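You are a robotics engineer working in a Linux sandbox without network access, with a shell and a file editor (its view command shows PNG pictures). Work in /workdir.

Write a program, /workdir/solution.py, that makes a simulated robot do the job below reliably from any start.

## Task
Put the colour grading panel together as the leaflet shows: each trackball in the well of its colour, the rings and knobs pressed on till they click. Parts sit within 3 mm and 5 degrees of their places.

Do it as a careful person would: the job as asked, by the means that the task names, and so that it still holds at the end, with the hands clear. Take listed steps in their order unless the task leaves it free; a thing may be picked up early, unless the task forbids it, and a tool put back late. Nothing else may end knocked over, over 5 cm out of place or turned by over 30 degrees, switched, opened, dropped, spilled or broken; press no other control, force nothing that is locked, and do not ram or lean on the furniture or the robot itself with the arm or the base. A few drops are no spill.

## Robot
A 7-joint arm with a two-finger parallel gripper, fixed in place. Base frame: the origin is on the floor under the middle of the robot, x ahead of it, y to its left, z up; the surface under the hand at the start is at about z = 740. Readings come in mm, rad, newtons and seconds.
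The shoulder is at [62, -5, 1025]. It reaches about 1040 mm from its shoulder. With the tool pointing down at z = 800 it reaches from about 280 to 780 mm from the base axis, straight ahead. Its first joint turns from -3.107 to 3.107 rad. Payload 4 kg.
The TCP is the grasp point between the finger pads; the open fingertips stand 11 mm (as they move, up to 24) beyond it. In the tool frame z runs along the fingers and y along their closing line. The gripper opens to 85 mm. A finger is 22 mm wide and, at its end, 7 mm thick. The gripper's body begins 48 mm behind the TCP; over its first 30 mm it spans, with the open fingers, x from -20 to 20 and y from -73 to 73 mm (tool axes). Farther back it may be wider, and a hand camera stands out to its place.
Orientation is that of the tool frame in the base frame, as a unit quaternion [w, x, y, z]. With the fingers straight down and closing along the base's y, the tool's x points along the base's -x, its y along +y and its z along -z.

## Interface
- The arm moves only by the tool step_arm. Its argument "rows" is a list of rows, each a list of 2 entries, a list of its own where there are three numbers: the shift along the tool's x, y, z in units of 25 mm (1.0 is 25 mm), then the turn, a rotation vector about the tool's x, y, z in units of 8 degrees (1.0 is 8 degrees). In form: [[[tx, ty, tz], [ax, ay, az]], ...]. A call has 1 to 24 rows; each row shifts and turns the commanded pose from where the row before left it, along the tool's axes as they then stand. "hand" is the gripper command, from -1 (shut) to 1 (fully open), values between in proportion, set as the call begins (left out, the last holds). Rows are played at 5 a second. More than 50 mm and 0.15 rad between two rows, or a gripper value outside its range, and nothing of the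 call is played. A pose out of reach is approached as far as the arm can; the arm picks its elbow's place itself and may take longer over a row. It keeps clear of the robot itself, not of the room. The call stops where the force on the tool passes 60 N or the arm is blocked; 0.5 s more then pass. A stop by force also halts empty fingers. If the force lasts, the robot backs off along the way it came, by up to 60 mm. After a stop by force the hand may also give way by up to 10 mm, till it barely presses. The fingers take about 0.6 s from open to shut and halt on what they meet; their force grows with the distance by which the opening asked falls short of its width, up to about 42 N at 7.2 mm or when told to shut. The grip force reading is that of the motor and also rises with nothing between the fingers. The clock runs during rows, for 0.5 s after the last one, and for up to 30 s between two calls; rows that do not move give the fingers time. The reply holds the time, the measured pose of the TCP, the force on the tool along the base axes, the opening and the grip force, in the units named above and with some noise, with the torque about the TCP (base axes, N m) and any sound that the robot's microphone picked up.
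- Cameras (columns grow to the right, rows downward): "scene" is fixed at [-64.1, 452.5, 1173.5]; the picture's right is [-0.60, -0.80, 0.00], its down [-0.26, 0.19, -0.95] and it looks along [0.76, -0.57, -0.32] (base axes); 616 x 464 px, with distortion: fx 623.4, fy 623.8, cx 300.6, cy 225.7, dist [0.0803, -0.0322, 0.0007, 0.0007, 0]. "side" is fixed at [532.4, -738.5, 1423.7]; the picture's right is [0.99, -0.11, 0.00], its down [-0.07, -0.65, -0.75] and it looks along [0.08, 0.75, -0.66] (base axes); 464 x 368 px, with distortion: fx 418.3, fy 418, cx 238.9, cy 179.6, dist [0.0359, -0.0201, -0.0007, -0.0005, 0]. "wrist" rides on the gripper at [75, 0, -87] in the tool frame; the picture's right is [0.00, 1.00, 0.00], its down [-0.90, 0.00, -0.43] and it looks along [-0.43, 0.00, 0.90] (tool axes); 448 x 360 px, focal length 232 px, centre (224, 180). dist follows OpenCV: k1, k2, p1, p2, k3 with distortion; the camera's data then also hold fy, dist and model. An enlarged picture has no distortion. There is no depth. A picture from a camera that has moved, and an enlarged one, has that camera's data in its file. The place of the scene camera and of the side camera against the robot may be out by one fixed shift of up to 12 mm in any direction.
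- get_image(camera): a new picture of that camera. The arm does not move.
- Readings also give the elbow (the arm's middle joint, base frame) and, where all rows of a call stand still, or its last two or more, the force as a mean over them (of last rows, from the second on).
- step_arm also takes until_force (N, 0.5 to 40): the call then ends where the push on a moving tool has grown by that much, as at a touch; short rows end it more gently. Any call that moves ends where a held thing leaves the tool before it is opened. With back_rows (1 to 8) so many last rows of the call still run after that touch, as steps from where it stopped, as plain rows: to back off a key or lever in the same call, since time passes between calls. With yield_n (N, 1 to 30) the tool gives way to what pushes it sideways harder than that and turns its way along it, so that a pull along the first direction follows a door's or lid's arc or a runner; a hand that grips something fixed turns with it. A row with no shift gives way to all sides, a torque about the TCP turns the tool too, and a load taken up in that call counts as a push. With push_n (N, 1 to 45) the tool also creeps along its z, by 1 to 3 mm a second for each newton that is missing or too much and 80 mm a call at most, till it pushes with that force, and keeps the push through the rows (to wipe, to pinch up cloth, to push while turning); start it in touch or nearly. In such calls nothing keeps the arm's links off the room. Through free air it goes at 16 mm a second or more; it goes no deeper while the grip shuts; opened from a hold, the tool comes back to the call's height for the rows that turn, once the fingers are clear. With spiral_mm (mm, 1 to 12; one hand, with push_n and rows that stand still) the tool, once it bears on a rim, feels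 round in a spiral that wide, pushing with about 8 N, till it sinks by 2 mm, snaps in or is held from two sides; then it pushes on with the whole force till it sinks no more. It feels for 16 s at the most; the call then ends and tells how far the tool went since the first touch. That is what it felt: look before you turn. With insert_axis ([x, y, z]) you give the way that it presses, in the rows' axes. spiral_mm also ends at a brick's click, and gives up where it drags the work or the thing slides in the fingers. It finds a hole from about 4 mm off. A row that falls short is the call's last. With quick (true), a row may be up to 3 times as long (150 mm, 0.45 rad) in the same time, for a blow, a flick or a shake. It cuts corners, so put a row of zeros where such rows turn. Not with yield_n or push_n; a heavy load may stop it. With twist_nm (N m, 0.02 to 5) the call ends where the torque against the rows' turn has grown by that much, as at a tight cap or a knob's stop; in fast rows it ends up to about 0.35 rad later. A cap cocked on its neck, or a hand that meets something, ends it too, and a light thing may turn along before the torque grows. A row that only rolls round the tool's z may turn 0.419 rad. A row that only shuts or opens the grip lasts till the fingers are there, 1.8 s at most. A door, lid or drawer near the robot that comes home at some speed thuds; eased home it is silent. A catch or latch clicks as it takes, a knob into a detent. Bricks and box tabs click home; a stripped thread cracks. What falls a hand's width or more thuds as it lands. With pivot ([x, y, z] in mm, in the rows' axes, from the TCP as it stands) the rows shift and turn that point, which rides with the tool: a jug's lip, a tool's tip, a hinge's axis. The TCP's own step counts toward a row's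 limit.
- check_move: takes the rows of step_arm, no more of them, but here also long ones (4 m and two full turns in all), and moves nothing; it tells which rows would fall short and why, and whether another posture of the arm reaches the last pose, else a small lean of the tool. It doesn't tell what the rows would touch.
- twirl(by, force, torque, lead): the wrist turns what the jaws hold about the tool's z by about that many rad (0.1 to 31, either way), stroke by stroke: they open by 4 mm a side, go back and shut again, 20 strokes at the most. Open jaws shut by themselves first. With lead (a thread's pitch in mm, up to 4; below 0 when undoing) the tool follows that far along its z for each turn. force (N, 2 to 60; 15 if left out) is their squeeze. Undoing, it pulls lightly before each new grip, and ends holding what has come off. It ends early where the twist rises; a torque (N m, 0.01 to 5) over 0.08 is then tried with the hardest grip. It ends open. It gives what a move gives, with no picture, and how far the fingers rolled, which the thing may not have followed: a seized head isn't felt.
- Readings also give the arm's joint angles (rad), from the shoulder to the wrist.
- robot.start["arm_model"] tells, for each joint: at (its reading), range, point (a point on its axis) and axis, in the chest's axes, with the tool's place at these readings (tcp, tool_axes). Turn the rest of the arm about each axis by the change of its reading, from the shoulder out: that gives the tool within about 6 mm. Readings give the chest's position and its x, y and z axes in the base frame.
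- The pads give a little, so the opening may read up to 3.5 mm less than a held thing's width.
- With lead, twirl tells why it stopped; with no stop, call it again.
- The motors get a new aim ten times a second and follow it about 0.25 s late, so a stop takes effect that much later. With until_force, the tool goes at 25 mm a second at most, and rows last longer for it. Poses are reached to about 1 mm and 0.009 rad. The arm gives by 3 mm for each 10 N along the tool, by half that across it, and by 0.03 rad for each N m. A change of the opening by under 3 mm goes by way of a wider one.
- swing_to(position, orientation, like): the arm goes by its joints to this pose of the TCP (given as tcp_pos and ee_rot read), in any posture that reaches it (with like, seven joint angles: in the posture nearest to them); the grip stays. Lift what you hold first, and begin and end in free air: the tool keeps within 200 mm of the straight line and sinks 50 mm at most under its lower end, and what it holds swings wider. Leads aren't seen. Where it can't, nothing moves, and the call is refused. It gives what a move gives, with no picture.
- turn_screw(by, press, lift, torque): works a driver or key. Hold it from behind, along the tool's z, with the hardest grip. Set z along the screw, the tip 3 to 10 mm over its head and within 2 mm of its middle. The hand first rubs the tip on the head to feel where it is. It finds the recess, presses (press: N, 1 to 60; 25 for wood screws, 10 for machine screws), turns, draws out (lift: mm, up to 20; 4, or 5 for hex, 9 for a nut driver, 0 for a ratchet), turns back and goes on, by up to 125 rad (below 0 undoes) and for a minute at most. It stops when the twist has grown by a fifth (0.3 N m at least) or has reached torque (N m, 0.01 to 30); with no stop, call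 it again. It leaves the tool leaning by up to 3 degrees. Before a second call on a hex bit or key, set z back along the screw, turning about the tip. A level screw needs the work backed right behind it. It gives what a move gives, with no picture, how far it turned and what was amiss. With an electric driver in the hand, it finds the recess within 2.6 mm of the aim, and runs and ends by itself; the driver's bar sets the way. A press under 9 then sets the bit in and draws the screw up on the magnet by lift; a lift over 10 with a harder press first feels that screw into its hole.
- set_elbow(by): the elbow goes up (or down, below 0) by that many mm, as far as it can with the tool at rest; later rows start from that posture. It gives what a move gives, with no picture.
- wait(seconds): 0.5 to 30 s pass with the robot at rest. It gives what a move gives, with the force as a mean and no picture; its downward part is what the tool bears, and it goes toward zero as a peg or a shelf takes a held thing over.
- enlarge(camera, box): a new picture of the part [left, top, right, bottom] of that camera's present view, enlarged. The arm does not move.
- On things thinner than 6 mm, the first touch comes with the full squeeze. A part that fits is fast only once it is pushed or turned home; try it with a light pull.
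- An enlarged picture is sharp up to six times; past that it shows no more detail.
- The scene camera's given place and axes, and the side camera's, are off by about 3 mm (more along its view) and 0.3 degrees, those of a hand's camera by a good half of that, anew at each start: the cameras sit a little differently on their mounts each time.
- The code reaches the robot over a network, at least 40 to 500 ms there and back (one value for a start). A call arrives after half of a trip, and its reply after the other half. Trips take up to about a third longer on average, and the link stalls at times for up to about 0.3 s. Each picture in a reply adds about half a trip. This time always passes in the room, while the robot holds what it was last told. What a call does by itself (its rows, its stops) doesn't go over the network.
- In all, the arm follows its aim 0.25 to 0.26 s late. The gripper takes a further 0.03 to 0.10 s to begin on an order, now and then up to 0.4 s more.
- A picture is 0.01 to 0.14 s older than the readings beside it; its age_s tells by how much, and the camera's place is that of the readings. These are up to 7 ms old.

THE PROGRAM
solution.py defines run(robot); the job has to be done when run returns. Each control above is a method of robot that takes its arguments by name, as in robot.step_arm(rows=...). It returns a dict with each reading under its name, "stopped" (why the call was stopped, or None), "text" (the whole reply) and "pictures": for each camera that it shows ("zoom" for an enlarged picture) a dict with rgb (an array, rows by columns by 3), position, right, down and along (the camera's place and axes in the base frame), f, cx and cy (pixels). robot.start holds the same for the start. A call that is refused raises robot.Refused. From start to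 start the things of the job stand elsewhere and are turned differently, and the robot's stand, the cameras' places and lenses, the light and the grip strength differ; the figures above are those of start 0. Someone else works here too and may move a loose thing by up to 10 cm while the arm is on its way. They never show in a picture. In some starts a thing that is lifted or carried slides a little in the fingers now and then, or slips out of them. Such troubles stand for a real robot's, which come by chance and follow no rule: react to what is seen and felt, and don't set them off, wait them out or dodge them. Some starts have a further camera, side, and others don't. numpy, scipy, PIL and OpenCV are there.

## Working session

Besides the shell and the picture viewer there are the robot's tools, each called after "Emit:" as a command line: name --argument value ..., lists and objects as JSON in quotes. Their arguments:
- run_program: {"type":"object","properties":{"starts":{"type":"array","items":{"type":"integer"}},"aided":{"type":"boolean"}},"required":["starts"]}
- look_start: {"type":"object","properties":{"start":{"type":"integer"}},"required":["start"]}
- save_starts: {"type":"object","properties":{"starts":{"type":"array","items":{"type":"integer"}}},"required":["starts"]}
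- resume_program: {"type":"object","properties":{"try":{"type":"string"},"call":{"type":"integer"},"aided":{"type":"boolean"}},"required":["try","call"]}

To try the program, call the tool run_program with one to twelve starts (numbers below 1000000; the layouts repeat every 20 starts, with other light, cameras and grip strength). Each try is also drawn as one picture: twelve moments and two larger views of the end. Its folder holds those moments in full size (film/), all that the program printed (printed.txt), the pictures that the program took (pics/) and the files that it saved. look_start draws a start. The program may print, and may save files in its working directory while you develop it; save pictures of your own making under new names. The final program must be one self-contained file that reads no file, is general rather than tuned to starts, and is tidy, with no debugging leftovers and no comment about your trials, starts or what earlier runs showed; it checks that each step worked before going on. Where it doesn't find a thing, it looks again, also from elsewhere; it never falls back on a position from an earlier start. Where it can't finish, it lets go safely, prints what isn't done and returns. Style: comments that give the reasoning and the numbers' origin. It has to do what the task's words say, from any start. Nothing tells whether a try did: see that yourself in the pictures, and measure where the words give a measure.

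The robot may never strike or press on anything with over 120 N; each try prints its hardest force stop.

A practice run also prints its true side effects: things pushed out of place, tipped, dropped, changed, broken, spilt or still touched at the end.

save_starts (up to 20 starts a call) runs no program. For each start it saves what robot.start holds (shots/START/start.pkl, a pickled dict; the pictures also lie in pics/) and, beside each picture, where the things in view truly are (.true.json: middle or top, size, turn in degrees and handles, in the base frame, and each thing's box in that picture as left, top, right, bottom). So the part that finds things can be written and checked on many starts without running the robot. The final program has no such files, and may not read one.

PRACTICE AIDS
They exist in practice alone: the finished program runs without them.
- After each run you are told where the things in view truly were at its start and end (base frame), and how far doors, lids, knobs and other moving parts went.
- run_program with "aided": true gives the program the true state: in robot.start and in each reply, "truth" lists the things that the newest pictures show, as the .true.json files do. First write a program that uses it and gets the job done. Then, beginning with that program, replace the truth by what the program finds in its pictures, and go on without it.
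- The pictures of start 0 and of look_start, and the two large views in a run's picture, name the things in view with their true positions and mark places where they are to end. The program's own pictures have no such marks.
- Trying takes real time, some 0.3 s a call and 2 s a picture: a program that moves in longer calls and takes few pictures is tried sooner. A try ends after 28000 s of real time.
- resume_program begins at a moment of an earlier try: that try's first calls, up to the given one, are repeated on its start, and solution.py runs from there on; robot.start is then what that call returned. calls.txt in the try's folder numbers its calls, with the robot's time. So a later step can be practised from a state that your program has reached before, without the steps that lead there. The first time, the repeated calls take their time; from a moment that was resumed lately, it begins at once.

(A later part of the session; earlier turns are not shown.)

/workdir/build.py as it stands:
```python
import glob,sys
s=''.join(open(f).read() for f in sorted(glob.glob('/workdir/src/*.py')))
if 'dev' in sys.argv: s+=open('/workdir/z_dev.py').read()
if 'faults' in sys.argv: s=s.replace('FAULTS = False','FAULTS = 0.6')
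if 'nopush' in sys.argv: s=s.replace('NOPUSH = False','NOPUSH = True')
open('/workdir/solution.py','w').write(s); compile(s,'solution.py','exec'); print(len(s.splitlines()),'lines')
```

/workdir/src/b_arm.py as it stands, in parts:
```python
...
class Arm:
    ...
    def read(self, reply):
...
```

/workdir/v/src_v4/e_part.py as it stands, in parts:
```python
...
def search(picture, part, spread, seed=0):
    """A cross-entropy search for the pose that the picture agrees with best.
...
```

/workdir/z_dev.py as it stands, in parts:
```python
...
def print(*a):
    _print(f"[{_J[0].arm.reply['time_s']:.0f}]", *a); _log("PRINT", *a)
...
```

```bash
cd /workdir && awk '/^===== fit ring/{n++} n==1||n==2||n==3' runs/020_start82/log.txt | sed -n 24,140p | grep -v "pic \|^track\|^load" | cut -c1-170 | head -90
```

```text
  #93 t162 step_ 10 {'hand': 0.69} [  60.3 -298.5   57. ] y10 l0 F[ 0.3  0.  -0.1] w72.2  
look_at ring[  61.1 -298.   -21.2] t0 h82 s0.77
 -> ring[  61.3 -297.8  -21.3] t0 h61 s0.83
plan 0.0 held[ 0.   0.  15.6] lean0.0 roll0.0 s0.00 slack 7 slide [0. 0. 0.] pick [  61.3 -297.8   -5.7] goal ring[-30.  85.   7.] t0 h0 s0.00 0.2s
  #95 t164 step_ 2 {'hand': 0.69} [  58.7 -299.5   36.7] y10 l0 F[0.2 0.5 0.1] w72.2  
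  #96 t165 step_ 3 {'until_force': 6} [  62.3 -297.1   24.3] y10 l0 F[-0.4 -0.8 -0.1] w72.2  
  #97 t166 step_ 3 {'until_force': 6} [  62.6 -298.     9.4] y10 l0 F[-0.1  0.5  0.4] w72.2  
  #98 t168 step_ 4 {'until_force': 6} [  62.5 -298.    -5.8] y10 l0 F[-0.7  0.  -1.7] w72.2  
  #99 t169 step_ 1 {'until_force': 4} [  61.  -298.    -4.9] y10 l0 F[-0.3 -0.3  0.2] w72.2  
  #100 t169 step_ 1 {'until_force': 4} [  60.9 -296.7   -6.1] y10 l0 F[ 0.6  0.  -1.4] w72.2  
  #101 t170 step_ 1 {'until_force': 4} [  62.  -296.8   -6. ] y10 l0 F[-0.5 -0.6  0.6] w72.2  
  #102 t172 step_ 2 {'hand': -1.0} [  61.9 -296.8   -6. ] y10 l0 F[0.  0.2 0.8] w58.0  
  #103 t173 step_ 2 {'until_force': 12} [  61.4 -297.5    0.2] y10 l0 F[-0.2 -0.3 -0.7] w58.0  
press_on
  #104 t178 step_ 24  [-29.8  85.   46.7] y50 l0 F[-1.1  0.2 -1. ] w58.0  
 -> held[-0.6 -0.  14.7] lean-0.6 roll0.7 s0.80
  #107 t180 step_ 3 {'until_force': 6} [-29.2  84.9  35.4] y50 l1 F[ 0.4 -0.4  0.1] w58.0  
  #108 t181 step_ 1 {'until_force': 9} [-30.5  85.7  32.9] y50 l1 F[ 0.2  0.1 -0.5] w58.0  
  #109 t182 step_ 1 {'until_force': 9} [-30.9  84.8  28.5] y50 l1 F[-0.2  0.  -0.9] w58.0  
  #110 t184 step_ 9 {'until_force': 9} [-29.7  86.3  27.1] y50 l1 F[ 0.1 -0.3  1. ] w58.0  stopped in row 6: the force on the tool changed by as much as was asked; the co
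  #111 t185 step_ 2  [-29.6  86.1  28.8] y50 l1 F[0.3 0.3 0.1] w58.0  
  #112 t189 step_ 3 {'push_n': 12, 'spiral_mm': 4} [-29.6  84.2  22.3] y50 l1 F[1.4 0.2 0.7] w58.0 snap time_s: 189.2 tcp_pos: [404.9, 465.6, 801.6] ee_rot: [0.01, 0.906,
  #113 t190 step_ 1  [-29.6  84.2  22.3] y50 l1 F[-0.7 -1.7  3.6] w58.0  
let_go
  #114 t191 step_ 2 {'hand': 0.58} [-30.1  85.1  20.5] y50 l1 F[-0.8 -1.1  0.1] w66.6  
  #115 t193 step_ 6  [-29.8  84.9  58. ] y50 l1 F[ 0.5  0.6 -0.2] w66.6  
===== fit ring[-30.  -0.   7.] t0 h0 s0.00
plan 1.7 held[ 3.   0.  16.8] lean-10.0 roll0.0 s0.00 slack 7 slide [0. 0. 0.] pick [-167.5 -303.2   -4.2] goal ring[-30.  -0.   7.] t0 h0 s0.00 0.7s
  #116 t197 step_ 12 {'hand': 0.69} [-170.1 -304.2   56.4] y20 l10 F[-0.3 -0.4  0.2] w72.6  
look_at ring[-167.4 -303.2  -21.2] t0 h-64 s0.61
 -> ring[-167.9 -304.1  -23.7] t18 h-110 s0.72
plan 2.3 held[ 6.   0.  16.8] lean-20.0 roll0.0 s0.00 slack 7 slide [0. 0. 0.] pick [-169.6 -309.2   -6.7] goal ring[-30.  -0.   7.] t0 h0 s0.00 1.1s
  #118 t200 step_ 4 {'hand': 0.69} [-168.7 -309.5   62.1] y21 l16 F[ 0.5  0.  -0.6] w72.6  
  #119 t201 step_ 2 {'hand': 0.69} [-170.3 -307.8   35.2] y21 l16 F[ 0.1 -0.6  0.3] w72.6  
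  #120 t203 step_ 3 {'until_force': 6} [-167.7 -309.2   23.4] y21 l16 F[ 0.1  0.3 -0.5] w72.6  
  #121 t204 step_ 3 {'until_force': 6} [-169.8 -309.5   11.2] y21 l16 F[ 0.7 -0.7 -0.7] w72.6  
  #122 t205 step_ 4 {'until_force': 6} [-170.6 -310.2   -7.6] y21 l16 F[0.1 0.  0.7] w72.6  
  #123 t206 step_ 1 {'until_force': 4} [-169.1 -309.    -7.3] y21 l16 F[0.4 0.4 0.3] w72.6  
  #124 t207 step_ 1 {'until_force': 4} [-168.7 -309.1   -6.4] y21 l16 F[-1.1  0.1 -0.6] w72.6  
  #125 t208 step_ 1 {'until_force': 4} [-170.2 -307.9   -6.2] y21 l16 F[ 0.5  0.2 -0.2] w72.6  
  #126 t209 step_ 2 {'hand': -1.0} [-170. -308.   -6.] y21 l16 F[ 0.1 -1.  -0.1] w57.0  
  #127 t210 step_ 2 {'until_force': 12} [-169.9 -308.1   -0.4] y21 l16 F[-0.3  0.3 -0.7] w57.0  
press_on
  #128 t215 step_ 21  [-29.4   1.1  52.2] y50 l20 F[ 0.2 -0.4 -0.4] w57.0  
 -> held[ 5.3 -0.2 16.6] lean-19.1 roll1.6 s0.68
  #131 t217 step_ 3 {'until_force': 6} [-29.5   0.8  40.1] y50 l19 F[ 0.4  0.1 -0.1] w57.0  
  #132 t218 step_ 2 {'until_force': 9} [-28.3   0.2  33.4] y50 l19 F[ 0.6 -0.6 -0.6] w57.0  
  #133 t219 step_ 1 {'until_force': 9} [-29.6   1.2  31.2] y50 l19 F[-0.1  0.1  0.6] w57.0  
  #134 t221 step_ 9 {'until_force': 9} [-30.    0.6  24.8] y50 l19 F[-1.2 -1.  -5.9] w57.0 snap stopped in row 8: the force on the tool changed by as much as was asked; t
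  #135 t222 step_ 2  [-30.    0.1  25.8] y50 l19 F[-0.4  0.5  1.7] w57.0 pop 
let_go
  #136 t223 step_ 2 {'hand': 0.58} [-29.7   0.1  24.3] y50 l19 F[-0.1  0.2 -0.5] w67.1  
  #137 t225 step_ 6  [-29.4   1.   63.4] y50 l19 F[-0.4 -0.4 -0.1] w67.1  
press_top
  #138 t227 step_ 5 {'hand': -0.06} [-23.8   5.5  65.4] y48 l10 F[ 0.1 -0.5  0.1] w40.0  
  #139 t228 step_ 3 {'until_force': 14} [-22.8   4.9  52.4] y48 l10 F[ 0.1 -0.1 -0.5] w40.0  
  #140 t229 step_ 2 {'until_force': 14} [-26.4   4.9  45.8] y48 l10 F[-1.   0.4  0.6] w40.0  
  #141 t232 step_ 11 {'until_force': 14} [-26.    6.3  37.5] y48 l10 F[-1.6 -0.6  2. ] w40.0 snap stopped in row 11: the force on the tool changed by as much as was asked
  #142 t233 step_ 4  [-26.2   6.7  56.5] y48 l10 F[-1.4  0.3 -0.1] w40.0  
===== fit ring[-30. -85.   7.] t0 h0 s0.00
plan 0.7 held[ 0.   0.  15.6] lean0.0 roll0.0 s0.00 slack 7 slide [0. 0. 0.] pick [-148.  -169.1   -5.7] goal ring[-30. -85.   7.] t0 h0 s0.00 0.5s
  #143 t236 step_ 7 {'hand': 0.69} [-145.  -169.7   57.9] y40 l0 F[ 0.3 -0.1 -0.6] w72.1  
look_at ring[-148.  -169.1  -21.2] t0 h-151 s0.83
 -> ring[-139.3 -228.1  -21.2] t0 h85 s0.65
plan 1.4 held[ 0.   0.  15.6] lean0.0 roll0.0 s0.00 slack 7 slide [0. 0. 0.] pick [-139.3 -228.1   -5.7] goal ring[-30. -85.   7.] t0 h0 s0.00 0.7s
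  #145 t239 step_ 3 {'hand': 0.69} [-138.2 -227.3   59.1] y30 l0 F[-0.4 -1.7  0.5] w72.1  
look_at ring[-139.3 -228.1  -21.2] t0 h85 s0.65
 -> ring[-139.1 -227.9  -21.2] t0 h-175 s0.87
plan 1.4 held[ 0.   0.  15.6] lean0.0 roll0.0 s0.00 slack 7 slide [0. 0. 0.] pick [-139.1 -227.9   -5.7] goal ring[-30. -85.   7.] t0 h0 s0.00 0.6s
  #147 t241 step_ 2 {'hand': 0.69} [-139.6 -227.5   36.7] y30 l0 F[0.4 0.3 0.3] w72.1  
  #148 t242 step_ 3 {'until_force': 6} [-139.6 -227.5   23.7] y30 l0 F[-0.1 -0.2  0.5] w72.1  
  #149 t244 step_ 3 {'until_force': 6} [-138.  -228.4    9.9] y30 l0 F[-0.6 -0.2  0.2] w72.1  
  #150 t245 step_ 4 {'until_force': 6} [-139.7 -227.7   -6.8] y30 l0 F[ 0.6 -0.7  1.3] w72.1  
  #151 t246 step_ 1 {'until_force': 4} [-138.2 -227.4   -5.7] y30 l0 F[-0.7  0.  -0.1] w72.1  
  #152 t247 step_ 1 {'until_force': 4} [-139.6 -227.6   -5.5] y30 l0 F[-1.2  0.5  0.6] w72.1  
  #153 t248 step_ 2 {'hand': -1.0} [-139.5 -227.5   -5.4] y30 l0 F[-0.4  0.3  0.9] w58.0  
  #154 t249 step_ 2 {'until_force': 12} [-139.7 -227.1    0.3] y30 l0 F[-0.1  0.7 -0.7] w58.0  
press_on
  #155 t253 step_ 14  [-28.5 -86.   47.4] y40 l0 F[-0.5  0.3 -0.2] w58.0  
 -> held[ 0.  -0.5 15.3] lean-0.7 roll-0.2 s0.77
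  #158 t255 step_ 3 {'until_force': 6} [-28.9 -84.4  35.9] y40 l1 F[ 1.2  0.2 -1. ] w58.0  
  #159 t256 step_ 1 {'until_force': 9} [-29.  -84.8  32.4] y40 l1 F[-0.9 -0.6 -0.6] w58.0  
  #160 t257 step_ 1 {'until_force': 9} [-30.  -85.6  29.8] y40 l1 F[-0.2  0.2 -0.7] w58.0  
  #161 t259 step_ 9 {'until_force': 9} [-29.6 -85.2  22.9] y40 l1 F[-0.9  0.3  0. ] w58.0 snap stopped in row 7: the force on the tool changed by as much as was asked; th
  #162 t259 step_ 1  [-29.6 -85.1  22.9] y40 l1 F[-0.7 -0.1  2.5] w58.0  
let_go
  #163 t261 step_ 2 {'hand': 0.58} [-29.6 -85.3  21.7] y40 l1 F[ 0.6 -0.2  1. ] w67.8  
  #164 t262 step_ 5  [-29.  -86.9  58.3] y40 l1 F[0.  0.3 0.5] w67.8  
===== fit knob[ 42.  105.   11.5] t0 h0 s0.00
plan 0.6 held[-6.   0.  19.4] lean10.0 roll0.0 s0.00 slack 7 slide [0. 0. 0.] pick [ 89.9 171.    0.7] goal knob[ 42.  105.   11.5] t0 h0 s0.00 4.1s
```

```bash
cd /workdir && cat > t_spir.py <<'E'
import glob,re,sys
import numpy as np
for f in sorted(sum((glob.glob(f'runs/{p}*_start*/log.txt') for p in sys.argv[1:]),[])):
    L=open(f).read().splitlines()
    for i,l in enumerate(L):
        if l.startswith('===== fit'): kind=l[10:14]
        if 'spiral_mm' in l:
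            g=lambda l:(int(re.search(r' t(\d+) ',l).group(1)),np.array(re.search(r'\[(.*?)\] y',l).group(1).split(),float))
            t0,p0=g(L[i-2]); t1,_=g(L[i-1]); t,p=g(l)
            tr=next((m for m in L[i:] if m.startswith('track')),'')
            print(f[5:-8],kind,re.search(r"spiral_mm': ([\d.]+)",l).group(1),f'{t-t1}s',np.round(p-p0,1),'snap' if ' snap' in l else '-',tr)
E
python t_spir.py 015 016 017 018 020
```

```text
015_start21 knob 4 8s [-4.1 -0.6 -9.9] snap track [-1.4 -1.1 -0. ] 1.37 s1.00
015_start22 knob 4 15s [ -0.6  -1.3 -13.3] snap track [ 0.6 -0.6 -0. ] -0.03 s1.00
015_start27 ring 4 2s [-1.2  0.2 -3.4] snap track [-0.2  0.2 -0. ] -0.03 s1.00
015_start27 knob 4 2s [ -2.5  -0.3 -10.1] snap track [-0.1  0.3 -0. ] 0.13 s0.99
016_start22 ring 4 2s [-0.2  1.8 -4.6] snap track [ 0.3  0.9 -0. ] 0.03 s1.00
016_start22 knob 4 5s [-1.5 -2.6 -9.7] snap track [-0.6 -0.7 -0. ] -0.22 s1.00
017_start45 ring 4 2s [-0.4 -1.6 -5.3] snap track [ 0.  -0.2 -0. ] 0.05 s0.99
017_start46 ring 4 2s [ 0.6 -1.1 -5.9] snap track [-0.  -0.1 -0. ] 0.02 s1.01
017_start50 ring 4 2s [ 0.1  0.8 -4.6] snap track [-0.5  0.2 -0. ] 0.01 s1.00
017_start54 ring 4 4s [-0.3  0.9 -0.5] - track [-0.1 -0.1 -0. ] 0.08 s0.95
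017_start57 ring 4 2s [-0.1  0.1 -4.9] snap track [-0.1 -0.3 -0. ] -0.02 s0.66
018_start64 ring 4 2s [ 0.  -0.1 -1.3] - track [-0.1 -0.  -0. ] 0.05 s1.00
018_start64 ring 4 5s [-0.6  0.   0.2] - track [-0.  0.  0.] 0.02 s0.99
018_start64 ring 4 8s [ 0.   0.1 -0.5] - track [ 0.  -0.1  0. ] -0.01 s1.01
018_start75 ring 4 4s [-0.5  1.6 -5.1] snap track [-0.   0.1  0. ] 0.01 s0.99
018_start75 ring 4 4s [-0.5 -0.9 -3.9] snap track [-0.1  0.   0. ] 0.01 s0.99
020_start81 ring 4 5s [ 1.7 -0.5 -5.8] snap track [ 0.  -0.3  0. ] 0.04 s0.99
020_start81 ring 4 2s [-1.3 -0.5 -3.6] snap track [-0.2 -0.1  0. ] -0.00 s0.92
020_start82 ring 4 4s [ 0.1 -2.1 -4.8] snap track [-0.2 -1.7  0. ] 0.11 s1.00
020_start82 knob 4 5s [-1.  -0.5 -7.5] snap track [-0.1 -0.5 -0. ] 0.12 s0.99
020_start83 ring 4 4s [ 0.  -0.7 -4.8] snap track [ 0.2 -0.1 -0. ] -0.01 s1.00
020_start89 knob 4 9s [ -4.3   0.5 -10.4] snap track [ 0.5 -0.4  0. ] 0.23 s0.56
020_start89 knob 4 6s [ -3.1   0.2 -10. ] snap track [-0.6  0.2 -0. ] -0.32 s1.00
020_start90 ring 4 13s [ 4.6  0.8 -4.7] snap track [3.  0.9 0. ] -1.07 s1.00
020_start90 ring 4 2s [-1.3 -0.1 -4.6] snap track [ 0.  -0.3  0. ] -0.01 s0.86
020_start92 ring 4 2s [ 0.6  0.8 -4.4] snap track [0.1 0.2 0. ] -0.09 s0.97
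```

```bash
cd /workdir && grep -c "is_home False" runs/01[5-9]*/log.txt runs/02*/log.txt | grep -v ":0"; cat runs/01[5-9]*/log.txt runs/02*/log.txt | grep -c "is_home True"; grep -l "ball slipped" runs/01[5789]*/log.txt runs/02*/log.txt; python build.py; awk 'length>120' solution.py; python -m pyflakes solution.py 2>&1 | head; cat src/c_pic.py src/d_panel.py
```

```text
654
runs/015_start21/log.txt
runs/015_start22/log.txt
runs/015_start27/log.txt
runs/015_start29/log.txt
runs/015_start32/log.txt
1560 lines
python3.13: No module named pyflakes


# ---------------------------------------------------------------- pictures

# A run of edge points of a model. `image` names what shows the edge best; `sign` is 1 where that
# image rises toward `outward`, -1 where it falls and 0 where it may do either (bare metal).
Stroke = namedtuple("Stroke", "image sign points outward along seen")


class Picture:
    """A picture with its camera. `fix` is a shift and a turn of the camera in its own axes."""

    def __init__(self, data, fix):
        self.data = data
        self.size = vec(*data["rgb"].shape[1::-1])
        self.given_axes = turn(turn_of(np.stack([data["right"], data["down"], data["along"]], 1)))
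        self.hidden = np.zeros(data["rgb"].shape[:2], np.float32)
        self.fields = {}
        self.adjust(fix)

    def adjust(self, fix):
        self.eye = self.data["position"] + self.given_axes @ fix[:3]
        self.axes = self.given_axes @ turn(fix[3:])

    @cached_property
    def images(self):
        """Log colour, which turns light and shade into offsets, and what is derived from it.

        The 10 keeps the grain of black in check. A tint is the lead of one channel over both others.
        """
        log = np.log(self.data["rgb"].astype(np.float32) + 10)
        log -= np.median((log - log.mean(2, keepdims=True))[::4, ::4], axis=(0, 1))
        tints = {name: log[..., i] - np.delete(log, i, 2).max(2) for i, name in enumerate(COLOURS)}
        return {"colour": log, "grey": log.mean(2), "vivid": log.max(2) - log.min(2), **tints}

    def project(self, points):
        seen = (points - self.eye) @ self.axes
        return self.data["f"] * seen[..., :2] / np.maximum(seen[..., 2:], 1.0) + [self.data["cx"], self.data["cy"]]

    def scale(self, point):
        """Pixels per mm at this point."""
        return self.data["f"] / max((point - self.eye) @ self.axes[:, 2], 1.0)

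    @staticmethod
    def sample(image, pixels):
        grid = (pixels.reshape(-1, pixels.shape[-2], 2) - 0.5).astype(np.float32)
        values = cv2.remap(image, grid, None, cv2.INTER_LINEAR, borderMode=cv2.BORDER_REPLICATE)
        return values.reshape(pixels.shape[:-1] + image.shape[2:])

    def shows(self, pixels):
        """Which pixels lie inside the picture and are not hidden."""
        inside = ((pixels > 2) & (pixels < self.size - 2)).all(-1)
        return inside & (self.sample(self.hidden, pixels) < 0.5)

    def hide(self, solids):
        """Mark what these convex solids, each given by points on it, cover."""
        for points in solids:
            hull = cv2.convexHull(np.clip(self.project(points), -9000, 9000).astype(np.int32))
            cv2.fillConvexPoly(self.hidden, hull, 1.0)

    def flatten(self, name, grid):
        """An image as seen from straight above on a level grid of points, and where that is valid."""
        pixels = self.project(grid)
        coarse = np.linalg.norm(grid[0, 1] - grid[0, 0]) * self.scale(grid.mean((0, 1)))
        image = cv2.GaussianBlur(self.images[name], (0, 0), 0.4 * np.clip(coarse, 1, 8))
        return self.sample(image, pixels), self.shows(pixels)

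    def normals(self, stroke):
        """The pixels of a stroke, and the unit normals there that point to its outward side."""
        pixels = self.project(stroke.points)
        normal = unit(self.project(stroke.points + 0.1 * stroke.along) - pixels)[..., ::-1] * [1, -1]
        side = dot(self.project(stroke.points + 0.1 * stroke.outward) - pixels, normal)
        return pixels, normal * np.where(side < 0, -1, 1)[..., None]

    def agreement(self, strokes, blur):
        """How well the picture's edges run along the strokes (1 at best), for one pose or many."""
        total = count = 0
        for stroke in strokes:
            key = stroke.image, blur
            if key not in self.fields:
                self.fields[key] = directions(self.images[stroke.image], blur, FAINT[stroke.image] / blur)
            pixels, normal = self.normals(stroke)
            gx, gy, cos2, sin2 = np.moveaxis(self.sample(self.fields[key], pixels), -1, 0)
            nx, ny = np.moveaxis(normal, -1, 0)
            fit = stroke.sign * (gx * nx + gy * ny) if stroke.sign else cos2 * (nx**2 - ny**2) + 2 * sin2 * nx * ny
            # What is out of sight counts as a poor match, so that half a thing cannot win.
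            total = total + (stroke.seen * np.where(self.shows(pixels), fit, 0.25)).sum(-1)
            count = count + stroke.seen.sum(-1)
        return total / np.maximum(count, 1)

    def edges(self, stroke, reach):
        """The strongest edge within `reach` px across the stroke: pixels, normals and weights."""
        pixels, normals = self.normals(stroke)
        steps = np.arange(-np.ceil(reach) - 1, np.ceil(reach) + 1.1, 0.5)
        lines = pixels[:, None] + steps[:, None] * normals[:, None]
        along = normals[:, None, ::-1] * [1, -1]
        values = sum(self.sample(self.images[stroke.image], lines + k * along) for k in (-1, 0, 1)) / 3
        slope = ndimage.gaussian_filter1d(values.reshape(*lines.shape[:2], -1), 1.6, 1, 1, mode="nearest")
        slope = stroke.sign * slope.mean(2) if stroke.sign else np.sqrt((slope ** 2).mean(2))
        peak = (slope[:, 1:-1] > slope[:, :-2]) & (slope[:, 1:-1] >= slope[:, 2:])
        best = 1 + np.argmax(peak * slope[:, 1:-1] * np.exp(-0.5 * (steps[1:-1] / reach) ** 2), 1)
        low, mid, high = (slope[np.arange(len(best)), best + k] for k in (-1, 0, 1))
        # A parabola through the three samples at the peak places the edge between them.
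        offset = steps[best] + 0.25 * np.clip((high - low) / np.maximum(2 * mid - low - high, 1e-9), -1, 1)
        found = pixels + offset[:, None] * normals
        weight = np.clip(mid / FAINT[stroke.image] - 0.2, 0, 1) * peak.any(1)
        return found, normals, weight * stroke.seen * self.shows(found)


# The slope per pixel under which an edge counts as faint. Bare metal can all but match the board,
# so "colour" is set just over the grain; black plastic and paint always stand out well.
FAINT = {"colour": 0.012, "grey": 0.04, "vivid": 0.03, **dict.fromkeys(COLOURS, 0.04)}


def directions(image, blur, faint):
    """Per pixel the direction of the slope, and that direction doubled, which drops its sign."""
    smooth = cv2.GaussianBlur(image, (0, 0), blur).reshape(*image.shape[:2], -1)
    gy, gx = np.gradient(smooth, axis=(0, 1))
    power = (gx ** 2 + gy ** 2).mean(2) + faint ** 2
    return np.stack([gx.mean(2) / np.sqrt(power), gy.mean(2) / np.sqrt(power),
                     (gx ** 2 - gy ** 2).mean(2) / power, (2 * gx * gy).mean(2) / power], -1).astype(np.float32)


def refine(pictures, outline, spread, reaches, near=1.0):
    """Fit a model to the edges near it. outline(x, picture) gives its strokes; x starts at zero.

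    `spread` is how far each entry of x may plausibly go. Returns x and the share of the
    outline that then lies within `near` px of an edge.
    """
    def misses(x):
        return np.concatenate([dot(picture.project(stroke.points) - found, normals)
                               for picture, seen in zip(pictures, edges)
                               for stroke, (found, normals, _) in zip(outline(x, picture), seen)])

    x = np.zeros(len(spread))
    for reach in reaches:
        edges = [[picture.edges(stroke, reach) for stroke in outline(x, picture)] for picture in pictures]
        weights = np.concatenate([weight for seen in edges for _, _, weight in seen])
        miss = misses(x)
        slopes = np.stack([(misses(x + 1e-3 * step) - miss) / 1e-3 for step in np.diag(spread)], 1)
        move = np.zeros(len(x))
        # Least squares with ever narrower Cauchy weights, so that stray edges lose their say.
        for width in reach * vec(1, 0.5, 0.3, 0.2, 0.2):
            trust = weights / (1 + ((miss + slopes @ move) / width) ** 2)
            move = -np.linalg.solve(slopes.T * trust @ slopes + np.eye(len(x)), slopes.T * trust @ miss + x / spread)
        x = x + move * spread
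    shown = sum((stroke.seen & picture.shows(picture.project(stroke.points))).sum()
                for picture in pictures for stroke in outline(x, picture))
    return x, ((np.abs(misses(x)) < near) & (weights > 0.2)).sum() / max(shown, 20)


def level_grid(centre, half, cell):
    """Points on a level square around `centre`; the first index runs along x, the second along y."""
    ticks = np.arange(-half, half + cell / 2, cell)
    return centre + np.stack([*np.meshgrid(ticks, ticks, indexing="ij"), np.zeros((len(ticks),) * 2)], -1)


def peaks(score, floor, apart, most):
    """Indices of the highest local maxima above `floor`, best first."""
    found = np.argwhere((score == ndimage.maximum_filter(score, apart)) & (score > floor))
    return [tuple(i) for i in sorted(found, key=lambda i: -score[tuple(i)])[:most]]


# ---------------------------------------------------------------- the panel

# The kit's dimensions in mm, measured from pictures. The panel's frame has its origin in the middle
# of its top face, x from the wells toward the knob shafts and z up.
PANEL = vec(80, 135)
BOARD_MIDDLE, BOARD = vec(-45, 0), vec(140, 300)
BOARD_Z, TABLE_Z = -28.0, -39.0
WELLS = [vec(-30, y, 0) for y in (85, 0, -85)]
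SHAFTS = [vec(42, y, 0) for y in (105, 35, -35, -105)]
# What is printed on the face, each with its half size: a colour bar at each well, and a dividing line.
BAR_X, BAR = -74.5, vec(3.3, 22.2)
LINE_X, LINE = 13.5, vec(0.6, 125)
COLLAR_TOP, SHAFT_TOP = 4.5, 12.0
# The table's rough height in the base frame, from the robot's description. The survey measures the true one.
TABLE_GUESS = 740.0


def rectangle(middle, half, pitch):
    """Points along the sides of a level rectangle, clear of its corners, and their outward normals."""
    points, outward = [], []
    for i, side in itertools.product((0, 1), (-1, 1)):
        normal, along = side * np.eye(3)[i], np.eye(3)[1 - i]
        for t in np.linspace(-0.85, 0.85, int(2 * half[1 - i] / pitch)):
            points.append(vec(*middle, 0) + half[i] * normal + t * half[1 - i] * along)
            outward.append(normal)
    return np.array(points), np.array(outward)


PANEL_EDGES = [("colour", 0, *rectangle((0, 0), PANEL, 4)), ("grey", -1, *rectangle((LINE_X, 0), LINE, 4))] + [
    ("vivid", -1, *rectangle((BAR_X, well[1]), BAR, 2)) for well in WELLS]


@dataclass
class Panel:
    """Where the panel stands. It is loose, so `first` keeps the pose that the board's layout goes by."""
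    origin: np.ndarray
    yaw: float
    first: "Panel" = None

    @property
    def board(self):
        return self.first or self

    @property
    def board_middle(self):
        return self.board.world(vec(*BOARD_MIDDLE, BOARD_Z))

    @cached_property
    def axes(self):
        return about_z(self.yaw)

    def world(self, local):
        return self.origin + local @ self.axes.T

    def local(self, world):
        return (world - self.origin) @ self.axes

    def moved(self, by):
        return Panel(self.origin + by[:3], self.yaw + by[3], self.first)

    def outline(self):
        return [Stroke(image, sign, self.world(points), outward @ self.axes.T,
                       np.cross(UP, outward) @ self.axes.T, np.ones(len(points), bool))
                for image, sign, points, outward in PANEL_EDGES]

    def colours(self, pictures):
        """Each well's colour, read from the bar in front of it."""
        tints = np.zeros((3, 3))
        for picture, (i, well) in itertools.product(pictures, enumerate(WELLS)):
            pixels = picture.project(self.world(vec(BAR_X, well[1], 0) + np.outer(np.arange(-18, 19), [0, 1, 0])))
            tints[i] += [picture.sample(picture.images[name], pixels) @ picture.shows(pixels) for name in COLOURS]
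        order = max(itertools.permutations(range(3)), key=lambda order: tints[range(3), order].sum())
        return [COLOURS[i] for i in order]


def spot_panel(picture):
    """Search a picture from above for the dark face with its three colour bars, at every yaw."""
    cell, height = 3.0, TABLE_GUESS - TABLE_Z
    ahead = picture.axes[:, 2]
    grid = level_grid(picture.eye + ahead * (height - picture.eye[2]) / ahead[2], 540, cell)
    vivid, shown = picture.flatten("vivid", grid)
    thin = np.ones((5, 5), np.uint8)
    stripes = np.minimum(cv2.morphologyEx(vivid, cv2.MORPH_TOPHAT, thin) / 0.3, 1) * shown
    light = picture.flatten("grey", grid)[0]
    best = (-np.inf, None)
    for yaw in range(0, 360, 3):
        x, y, _ = np.moveaxis(level_grid(vec(0, 0, 0), 174, cell) @ about_z(yaw), -1, 0)
        bars = (np.abs(x - BAR_X) < 4) & (np.abs(np.abs(np.abs(y) - 42.5) - 42.5) < BAR[1])
        gaps = (np.abs(x - BAR_X) < 4) & (np.abs(np.abs(y) - 42.5) < 12)
        beyond = np.maximum(np.abs(x) - PANEL[0], np.abs(y) - PANEL[1])
        inner, outer = (beyond < 0) & (beyond > -12), (beyond > 0) & (beyond < 12)
        colour, step = (cv2.filter2D(image, -1, np.float32(plus / plus.sum() - minus / minus.sum()))
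                        for image, plus, minus in ((stripes, bars, gaps), (light, outer, inner)))
        # Both cues must be there: other things are striped, and other things are dark.
        score = np.minimum(colour, 2 * step) + 0.3 * (colour + step)
        at = np.unravel_index(np.argmax(score), score.shape)
        if score[at] > best[0]:
            best = (score[at], Panel(grid[at], yaw))
    return best


def track(panel, picture, doubt):
    """Refit the panel's pose, known to about `doubt` mm. Returns it and the share of its edges found."""
    (near, near_support), (far, far_support) = (
        refine([picture], lambda x, _: panel.moved(x).outline(), vec(mm, mm, 1e-3 if panel.first else mm, mm / 4),
               np.geomspace(max(mm * picture.scale(panel.origin), 1.5), 1.5, 5)) for mm in (1, doubt))
    # In the hand's shadow a wide search can take the panel's foot for its top edge, so it has to halve the misses.
    if 1 - far_support < (1 - near_support) / 2:
        return panel.moved(far), far_support
    return panel.moved(near), near_support


def calibrate(panel, pictures):
    """Fit the panel's pose and the hand camera's mounting error together to views from all sides."""
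    def outline(x, picture):
        picture.adjust(x[4:])
        return panel.moved(x).outline()

    # The mount is said to be out by about 2 mm and 0.2 degrees; 5 mm and 0.01 rad leave room for that.
    x, support = refine(pictures, outline, vec(20, 20, 20, 5, 5, 5, 5, 0.01, 0.01, 0.01), (10, 6, 3, 2, 1.5))
    return panel.moved(x), x[4:], support
```

```bash
cd /workdir && sed -n 110,310p src/e_part.py; grep -n -i "start\b\|trial\|run \|runs\|debug\|open(" solution.py | cut -c1-140
```

```text
        (cap, _, top), (shoulder, wall, _), (foot, low_wall, base), (bore, _, _) = (
            circle(*edge) for edge in ((7.85, 8.6), (10.0, 7.3), (10.4, -8.5), (3.2, -8.5)))
        back = eye - pos - dot(eye - pos, axis)[..., None] * axis
        sine = np.minimum(10.2 / np.linalg.norm(back, axis=-1, keepdims=True), 1)
        sides, heights = np.repeat([[-1], [1]], 8, 0), np.tile(np.linspace(-7, 6, 8), 2)[:, None]
        flank = sine * unit(back) + sides * np.sqrt(1 - sine ** 2) * np.cross(axis, unit(back))
        steep = np.broadcast_to(sine[..., 0] < 0.3, flank.shape[:-1])
        return [Stroke("grey", -1, cap, radial, along, top > 0.2),
                Stroke("grey", 1, bore, radial, along, base < -0.3),
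                Stroke("grey", 1, shoulder, radial + axis, along, (top > 0) != (wall > 0)),
                Stroke("grey", 1, foot, radial - axis, along, (base < 0) != (low_wall > 0)),
                Stroke("grey", 1, pos + 10.2 * flank + heights * axis, flank, axis + 0 * flank, steep)]


def search(picture, part, spread, seed=0):
    """A cross-entropy search for the pose that the picture agrees with best.

    `spread` gives the doubt in mm across and along the view, and in radians of tilt.
    """
    ray = unit(part.pos - picture.eye)
    ways = tilt_to(ray).T
    random = np.random.default_rng(seed)
    scale = vec(*spread)[[0, 0, 1, 2, 2]]
    mean, cover = np.zeros(5), np.eye(5)
    coarse = float(np.clip(np.round(0.5 * spread[0] * picture.scale(part.pos)), 2, 4))
    for blur in (coarse, coarse, coarse, 1.5, 1.5, 1.5):
        tries = random.multivariate_normal(mean, cover, 200)
        score = picture.agreement(part.moved(tries * scale, ways).outline(picture.eye), blur)
        best = tries[np.argsort(-score)[:16]]
        mean, cover = best.mean(0), 0.8 * np.cov(best.T) + 0.2 * cover
    return replace(part.moved(best[0] * scale, ways), support=score.max())


def sharpen(pictures, part, spread):
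    """The pose fitted to the edges themselves; `spread` is the doubt along x, y, z and in tilt."""
    x, support = refine(pictures, lambda x, picture: part.moved(x).outline(picture.eye),
                        vec(*spread, spread[-1]), (4, 2.5, 1.5), max(1, 0.35 * pictures[0].scale(part.pos)))
    return replace(part.moved(x), support=support)


def propped(ring, panel):
    """The poses in which a ring here would lean from the board's edge or the panel's down to what is below."""
    radius, half = SIZE["ring"]
    overhangs = np.linspace(0, radius, 30)
    for base, middle, size, low, high in ((panel.board, BOARD_MIDDLE, BOARD, TABLE_Z, BOARD_Z),
                                          (panel, 0, PANEL, BOARD_Z, 0)):
        away = base.local(ring.pos)[:2] - middle
        i = np.argmax(np.abs(away) - size)
        tilts = np.arcsin((high - low) / (radius + overhangs))
        beyond, offsets = abs(away[i]) - size[i], overhangs * np.cos(tilts) + half * np.sin(tilts)
        if offsets[0] - 4 < beyond < offsets[-1] + 4:
            tilt = np.interp(beyond, offsets, tilts)
            pose = replace(ring, axis=np.cos(tilt) * UP + np.sin(tilt) * np.sign(away[i]) * base.axes[:, i])
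            yield replace(pose, pos=vec(*ring.pos[:2], panel.origin[2] + low + pose.depth))


def rested(pictures, part, panel):
    """One view tells distance and tilt poorly: refit the part in each way that it could rest there.

    That is on the table, the board or the panel, in or on a seat, or leaning from an edge.
    """
    ray, radius = part.pos - pictures[0].eye, SIZE[part.kind][0]

    def at(height, pose):
        return replace(pose, pos=part.pos + ray * (panel.origin[2] + height - part.pos[2]) / ray[2])

    def refit(pose, odds=0.0):
        fitted = sharpen(pictures, pose, (3, 3, 1e-3, 1e-5))
        return replace(fitted, support=fitted.support + odds)

    lying = part.kind == "knob" and abs(part.axis[2]) < 0.7
    flat = replace(part, axis=unit(part.axis * ([1, 1, 0] if lying else UP)))
    poses = [flat] + [part] * int(part.kind != "ball" and angle(part.axis, flat.axis) > 6)
    for pose, level in itertools.product(poses, (TABLE_Z, BOARD_Z, 0.0)):
        tilted, pose = pose is part, at(level + pose.depth, pose)
        off_board = (np.abs(panel.board.local(pose.pos)[:2] - BOARD_MIDDLE) - BOARD).max()
        off_panel = (np.abs(panel.local(pose.pos)[:2]) - PANEL).max()
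        # What lies flat beside the board or the panel keeps most of its radius away from the edge.
        beside = -10 if tilted else 0.7 * radius
        if {TABLE_Z: off_board > beside, BOARD_Z: off_board < 3 and off_panel > beside, 0.0: off_panel < 3}[level]:
            # A tilt needs something to lean on. A ring is wide enough to find that fairly often.
            yield refit(pose, -tilted * (0.1 if part.kind == "ring" else 0.2))
    for seat, height in itertools.product(SEATS[part.kind], (0, MEETS[part.kind])[:1 if part.kind == "ball" else 2]):
        pose = at(HOME[part.kind] + height, replace(part, axis=UP))
        if length((panel.local(pose.pos) - seat)[:2]) < 4:
            yield refit(pose, 0.1 * (part.kind == "ball"))
    for first in propped(part, panel) if part.kind == "ring" else []:
        for pose in propped(refit(at(first.pos[2] - panel.origin[2], first)), panel):
            yield refit(pose)


def likeness(picture, part):
    """How well a picture agrees with the part. An upright knob's cap is enough, as its body may be lost in the dark."""
    strokes = part.outline(picture.eye)
    cap = picture.agreement(strokes[:1], 1.5) - 0.15 if part.kind == "knob" and part.tilt < 10 else -1
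    return max(picture.agreement(strokes, 1.5), cap)


def locate(pictures, guess, panel, doubt):
    """Measure a loose part that lies within about `doubt` mm of `guess` in the first picture."""
    axes = [guess.axis, UP]
    if guess.kind == "knob":
        axes += [-UP, *spokes(8)]
    elif guess.kind == "ring":
        axes += 2 * [pose.axis for pose in propped(guess, panel)]
        if (np.abs(panel.local(guess.pos)[:2]) < PANEL + 10).all():
            # On the panel it may lean any way, on a ball, a collar or a shaft.
            axes += [*unit(UP + 0.4 * spokes(6))]
    tried = [search(pictures[0], replace(guess, axis=axis), (doubt, 5, 0.1), seed) for seed, axis in enumerate(axes)]
    fitted = []
    for part in sorted(tried, key=lambda part: -part.support)[:4]:
        part = sharpen(pictures, part, (5, 5, 5, 0.3))
        # A pose that rests on nothing known needs a close view, and a sharper rim than a glossy ball's.
        close = pictures[0].scale(part.pos) > 2.5 and part.kind != "ball"
        fitted += [replace(part, support=part.support - (0.35 if close else 1)), *rested(pictures, part, panel)]
    for part in fitted:
        part.support = (part.support + np.mean([likeness(picture, part) for picture in pictures])) / 2
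    return max(fitted, key=lambda part: part.support)


def coloured(picture, part):
    """Whether a ball's colour fills its outline and ends there, as a cloth's would not. Other parts pass."""
    if not part.colour:
        return True
    across = SPOKES @ tilt_to(unit(picture.eye - part.pos)).T
    inside, outside = (picture.sample(picture.images[part.colour], picture.project(part.pos + radius * across))
                       for radius in (9, 25))
    return np.median(inside) > 0.2 and np.mean(outside > 0.5 * np.median(inside)) < 0.22


def disc(inner, outer):
    """A filter that takes the mean over a ring, for a grid of 1 mm."""
    radius = np.linalg.norm(level_grid(vec(0, 0, 0), 32, 1), axis=-1)
    inside = (radius >= inner) & (radius <= outer)
    return np.float32(inside / inside.sum())


def hints(picture, kind, colour, height):
    """Places at this height where simple filters on the flattened picture suggest such a part."""
    rays = unit(np.array([picture.axes @ vec(u - picture.data["cx"], v - picture.data["cy"], picture.data["f"])
                          for u, v in itertools.product((0, picture.size[0]), (0, picture.size[1]))]))
    corners = (picture.eye + rays * (picture.eye[2] - height) / np.maximum(-rays[:, 2:], 0.5))[:, :2]
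    grid = level_grid(vec(*(corners.min(0) + corners.max(0)) / 2, height), np.ptp(corners, axis=0).max() // 2, 1)
    flat, shown = picture.flatten({"ball": colour, "ring": "colour", "knob": "grey"}[kind], grid)
    x, y, _ = np.moveaxis(unit(level_grid(vec(0, 0, 0), 32, 1)), -1, 0)

    # Each filter scores 1 at best. A step of 0.4 in log colour, half as bright again, counts in full.
    def mean(image, weights):
        return cv2.filter2D(np.float32(image * shown), -1, np.float32(weights))

    def best(score, floor, most):
        return [Part(kind, grid[at], colour=colour, support=score[at]) for at in peaks(score * shown, floor, 21, most)]

    if kind == "ball":
        return best(mean(np.clip(flat / 0.4, 0, 1), disc(0, 15) - disc(23, 30)), 0.5, 8)
    if kind == "ring":
        # Edges that run round a common middle, at the bore's radius and at the rim's.
        _, _, cos2, sin2 = np.moveaxis(directions(flat, 1.2, FAINT["colour"]), -1, 0)
        bore, rim = (mean(cos2, band * (y * y - x * x)) + mean(sin2, band * 2 * x * y)
                     for band in (disc(15.5, 18.5), disc(25.5, 30)))
        return best(1.3 * np.sqrt(np.maximum(bore, 0) * np.maximum(rim, 0)), 0.5, 8)
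    # Something small and dark, with the picture getting lighter all round it.
    dips = cv2.morphologyEx(flat, cv2.MORPH_BLACKHAT, np.uint8(disc(0, 16) > 0))
    dark = mean(np.minimum(dips / 0.4, 1), disc(8, 10.5))
    gy, gx, _, _ = np.moveaxis(directions(flat, 1.0, FAINT["grey"]), -1, 0)
    body, cap = (mean(gx, band * x) + mean(gy, band * y) for band in (disc(10, 13), -disc(7.5, 9.5)))
    # On the dark panel only the bright cap of an upright knob stands out. It lies 7 mm over the grid.
    caps = [replace(hint, pos=hint.pos + 7 * (picture.eye - hint.pos) / (picture.eye[2] - height) - SIZE[kind][1] * UP)
            for hint in best(cap, 0.9, 8)]
    return best(np.sqrt(np.maximum(body, 0) * np.maximum(dark, 0)), 0.5, 8) + caps


# The support from which a fit counts as that part. Wells, print and the robot's base reach less.
CONVINCING = {"ball": 0.35, "ring": 0.56, "knob": 0.68}


def recognise(pictures, panel, kind, colour, most, others, level=BOARD_Z):
    """Up to `most` such parts in these pictures, on the panel (level 0) or round it, besides `others`."""
    candidates = [(hint, picture) for picture in pictures
                  for hint in hints(picture, kind, colour, panel.origin[2] + level + 10)
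                  if (np.abs(panel.local(hint.pos)[:2]) < PANEL).all() == (level == 0)]
    # A ring may lie round a seated ball; otherwise no two parts share a spot.
    others = [part for part in others if (kind, part.kind) != ("ring", "ball")]
    found, tried = [], []
    for hint, picture in sorted(candidates, key=lambda candidate: -candidate[0].support):
        if sum(part.support > CONVINCING[kind] + 0.1 for part in found) == most or len(tried) == most + 6:
            break
        if any(length((hint.pos - part.pos)[:2]) < (8 if part in tried else 17) for part in others + found + tried):
            continue
        tried.append(hint)
        views = [picture] + [other for other in pictures if other is not picture
                             and other.shows(other.project(hint.skin())).all()]
        part = locate(views[:3], hint, panel, 3.5)
        new = all(length(part.pos - other.pos) > 12 for other in others + found)
        if new and part.support > CONVINCING[kind] and coloured(picture, part):
            found.append(part)
    return sorted(found, key=lambda part: -part.support)[:most]
131:        self.read(robot.start)
133:        model = robot.start["arm_model"]
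135:        self.shoulder = joints[1] + robot.start["chest position"]
183:    def way(self, start, end, step):
184:        """Positions and axes from start to end. The yaw goes the way round that keeps joint 7 off its stop."""
185:        (p0, r0), (p1, r1) = start, end
186:        yaw0, yaw1 = (self.bearing(p) + wrap(yaw_of(r) - self.bearing(p)) for p, r in (start, end))
209:                    (start, _), (end, self.aim_axes) = poses[0], poses[-1]
210:                    self.aim = start + unit(end - start) * dot(self.pos - start, unit(end - start))
254:# A run of edge points of a model. `image` names what shows the edge best; `sign` is 1 where that
325:        """How well the picture's edges run along the strokes (1 at best), for one pose or many."""
402:    """Points on a level square around `centre`; the first index runs along x, the second along y."""
553:    While a search runs, pos and axis hold many poses at once.
799:        # Edges that run round a common middle, at the bore's radius and at the rim's.
1063:        self.first = Picture(robot.start["pictures"]["wrist"], self.fix)
1134:    def detour(self, start, end):
1143:            return (min(ease(start, via, end), 0.3) - 0.001 * length(pos - middle)
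1146:        if ease(start, end) > min(arm.ease(*start), arm.ease(*end), 0.05) - 0.05:
1148:        middle = (start[0] + end[0]) / 2
1150:        attitudes = [attitude(yaw_of(axes), lean) for _, axes in (start, end) for lean in (0, 25)] + [start[1], end[1]]
1158:        start, end = self.raised(arm.aim, arm.aim_axes), self.raised(pos, axes)
1159:        legs = [(*start, 2 * CLOSE)] if start[0][2] > arm.aim[2] + 1 else []
1160:        legs += [(*pose, speed) for pose in (*self.detour(start, end), end)]
1164:            # The posture has run into a joint's limit. A swing may sag by 50 mm, so it goes that much higher.
```

```bash
cd /workdir && cp solution.py v/final_candidate.py && cp -r src v/src_v5 && md5sum solution.py && tail -12 solution.py
```

```text
8426341278d67fd1a1e203ca65b017f7  solution.py
                self.fit(place)
        self.inspect()


def run(robot):
    job = Job(robot)
    try:
        job.assemble()
    except Trouble as trouble:
        print(f"Stopping: {trouble}.")
    left = [place.name for place in job.places if place not in job.fitted] if job.places else ["all parts"]
    print(f"Not done: {', '.join(left)}." if left else "The panel is together.")
```

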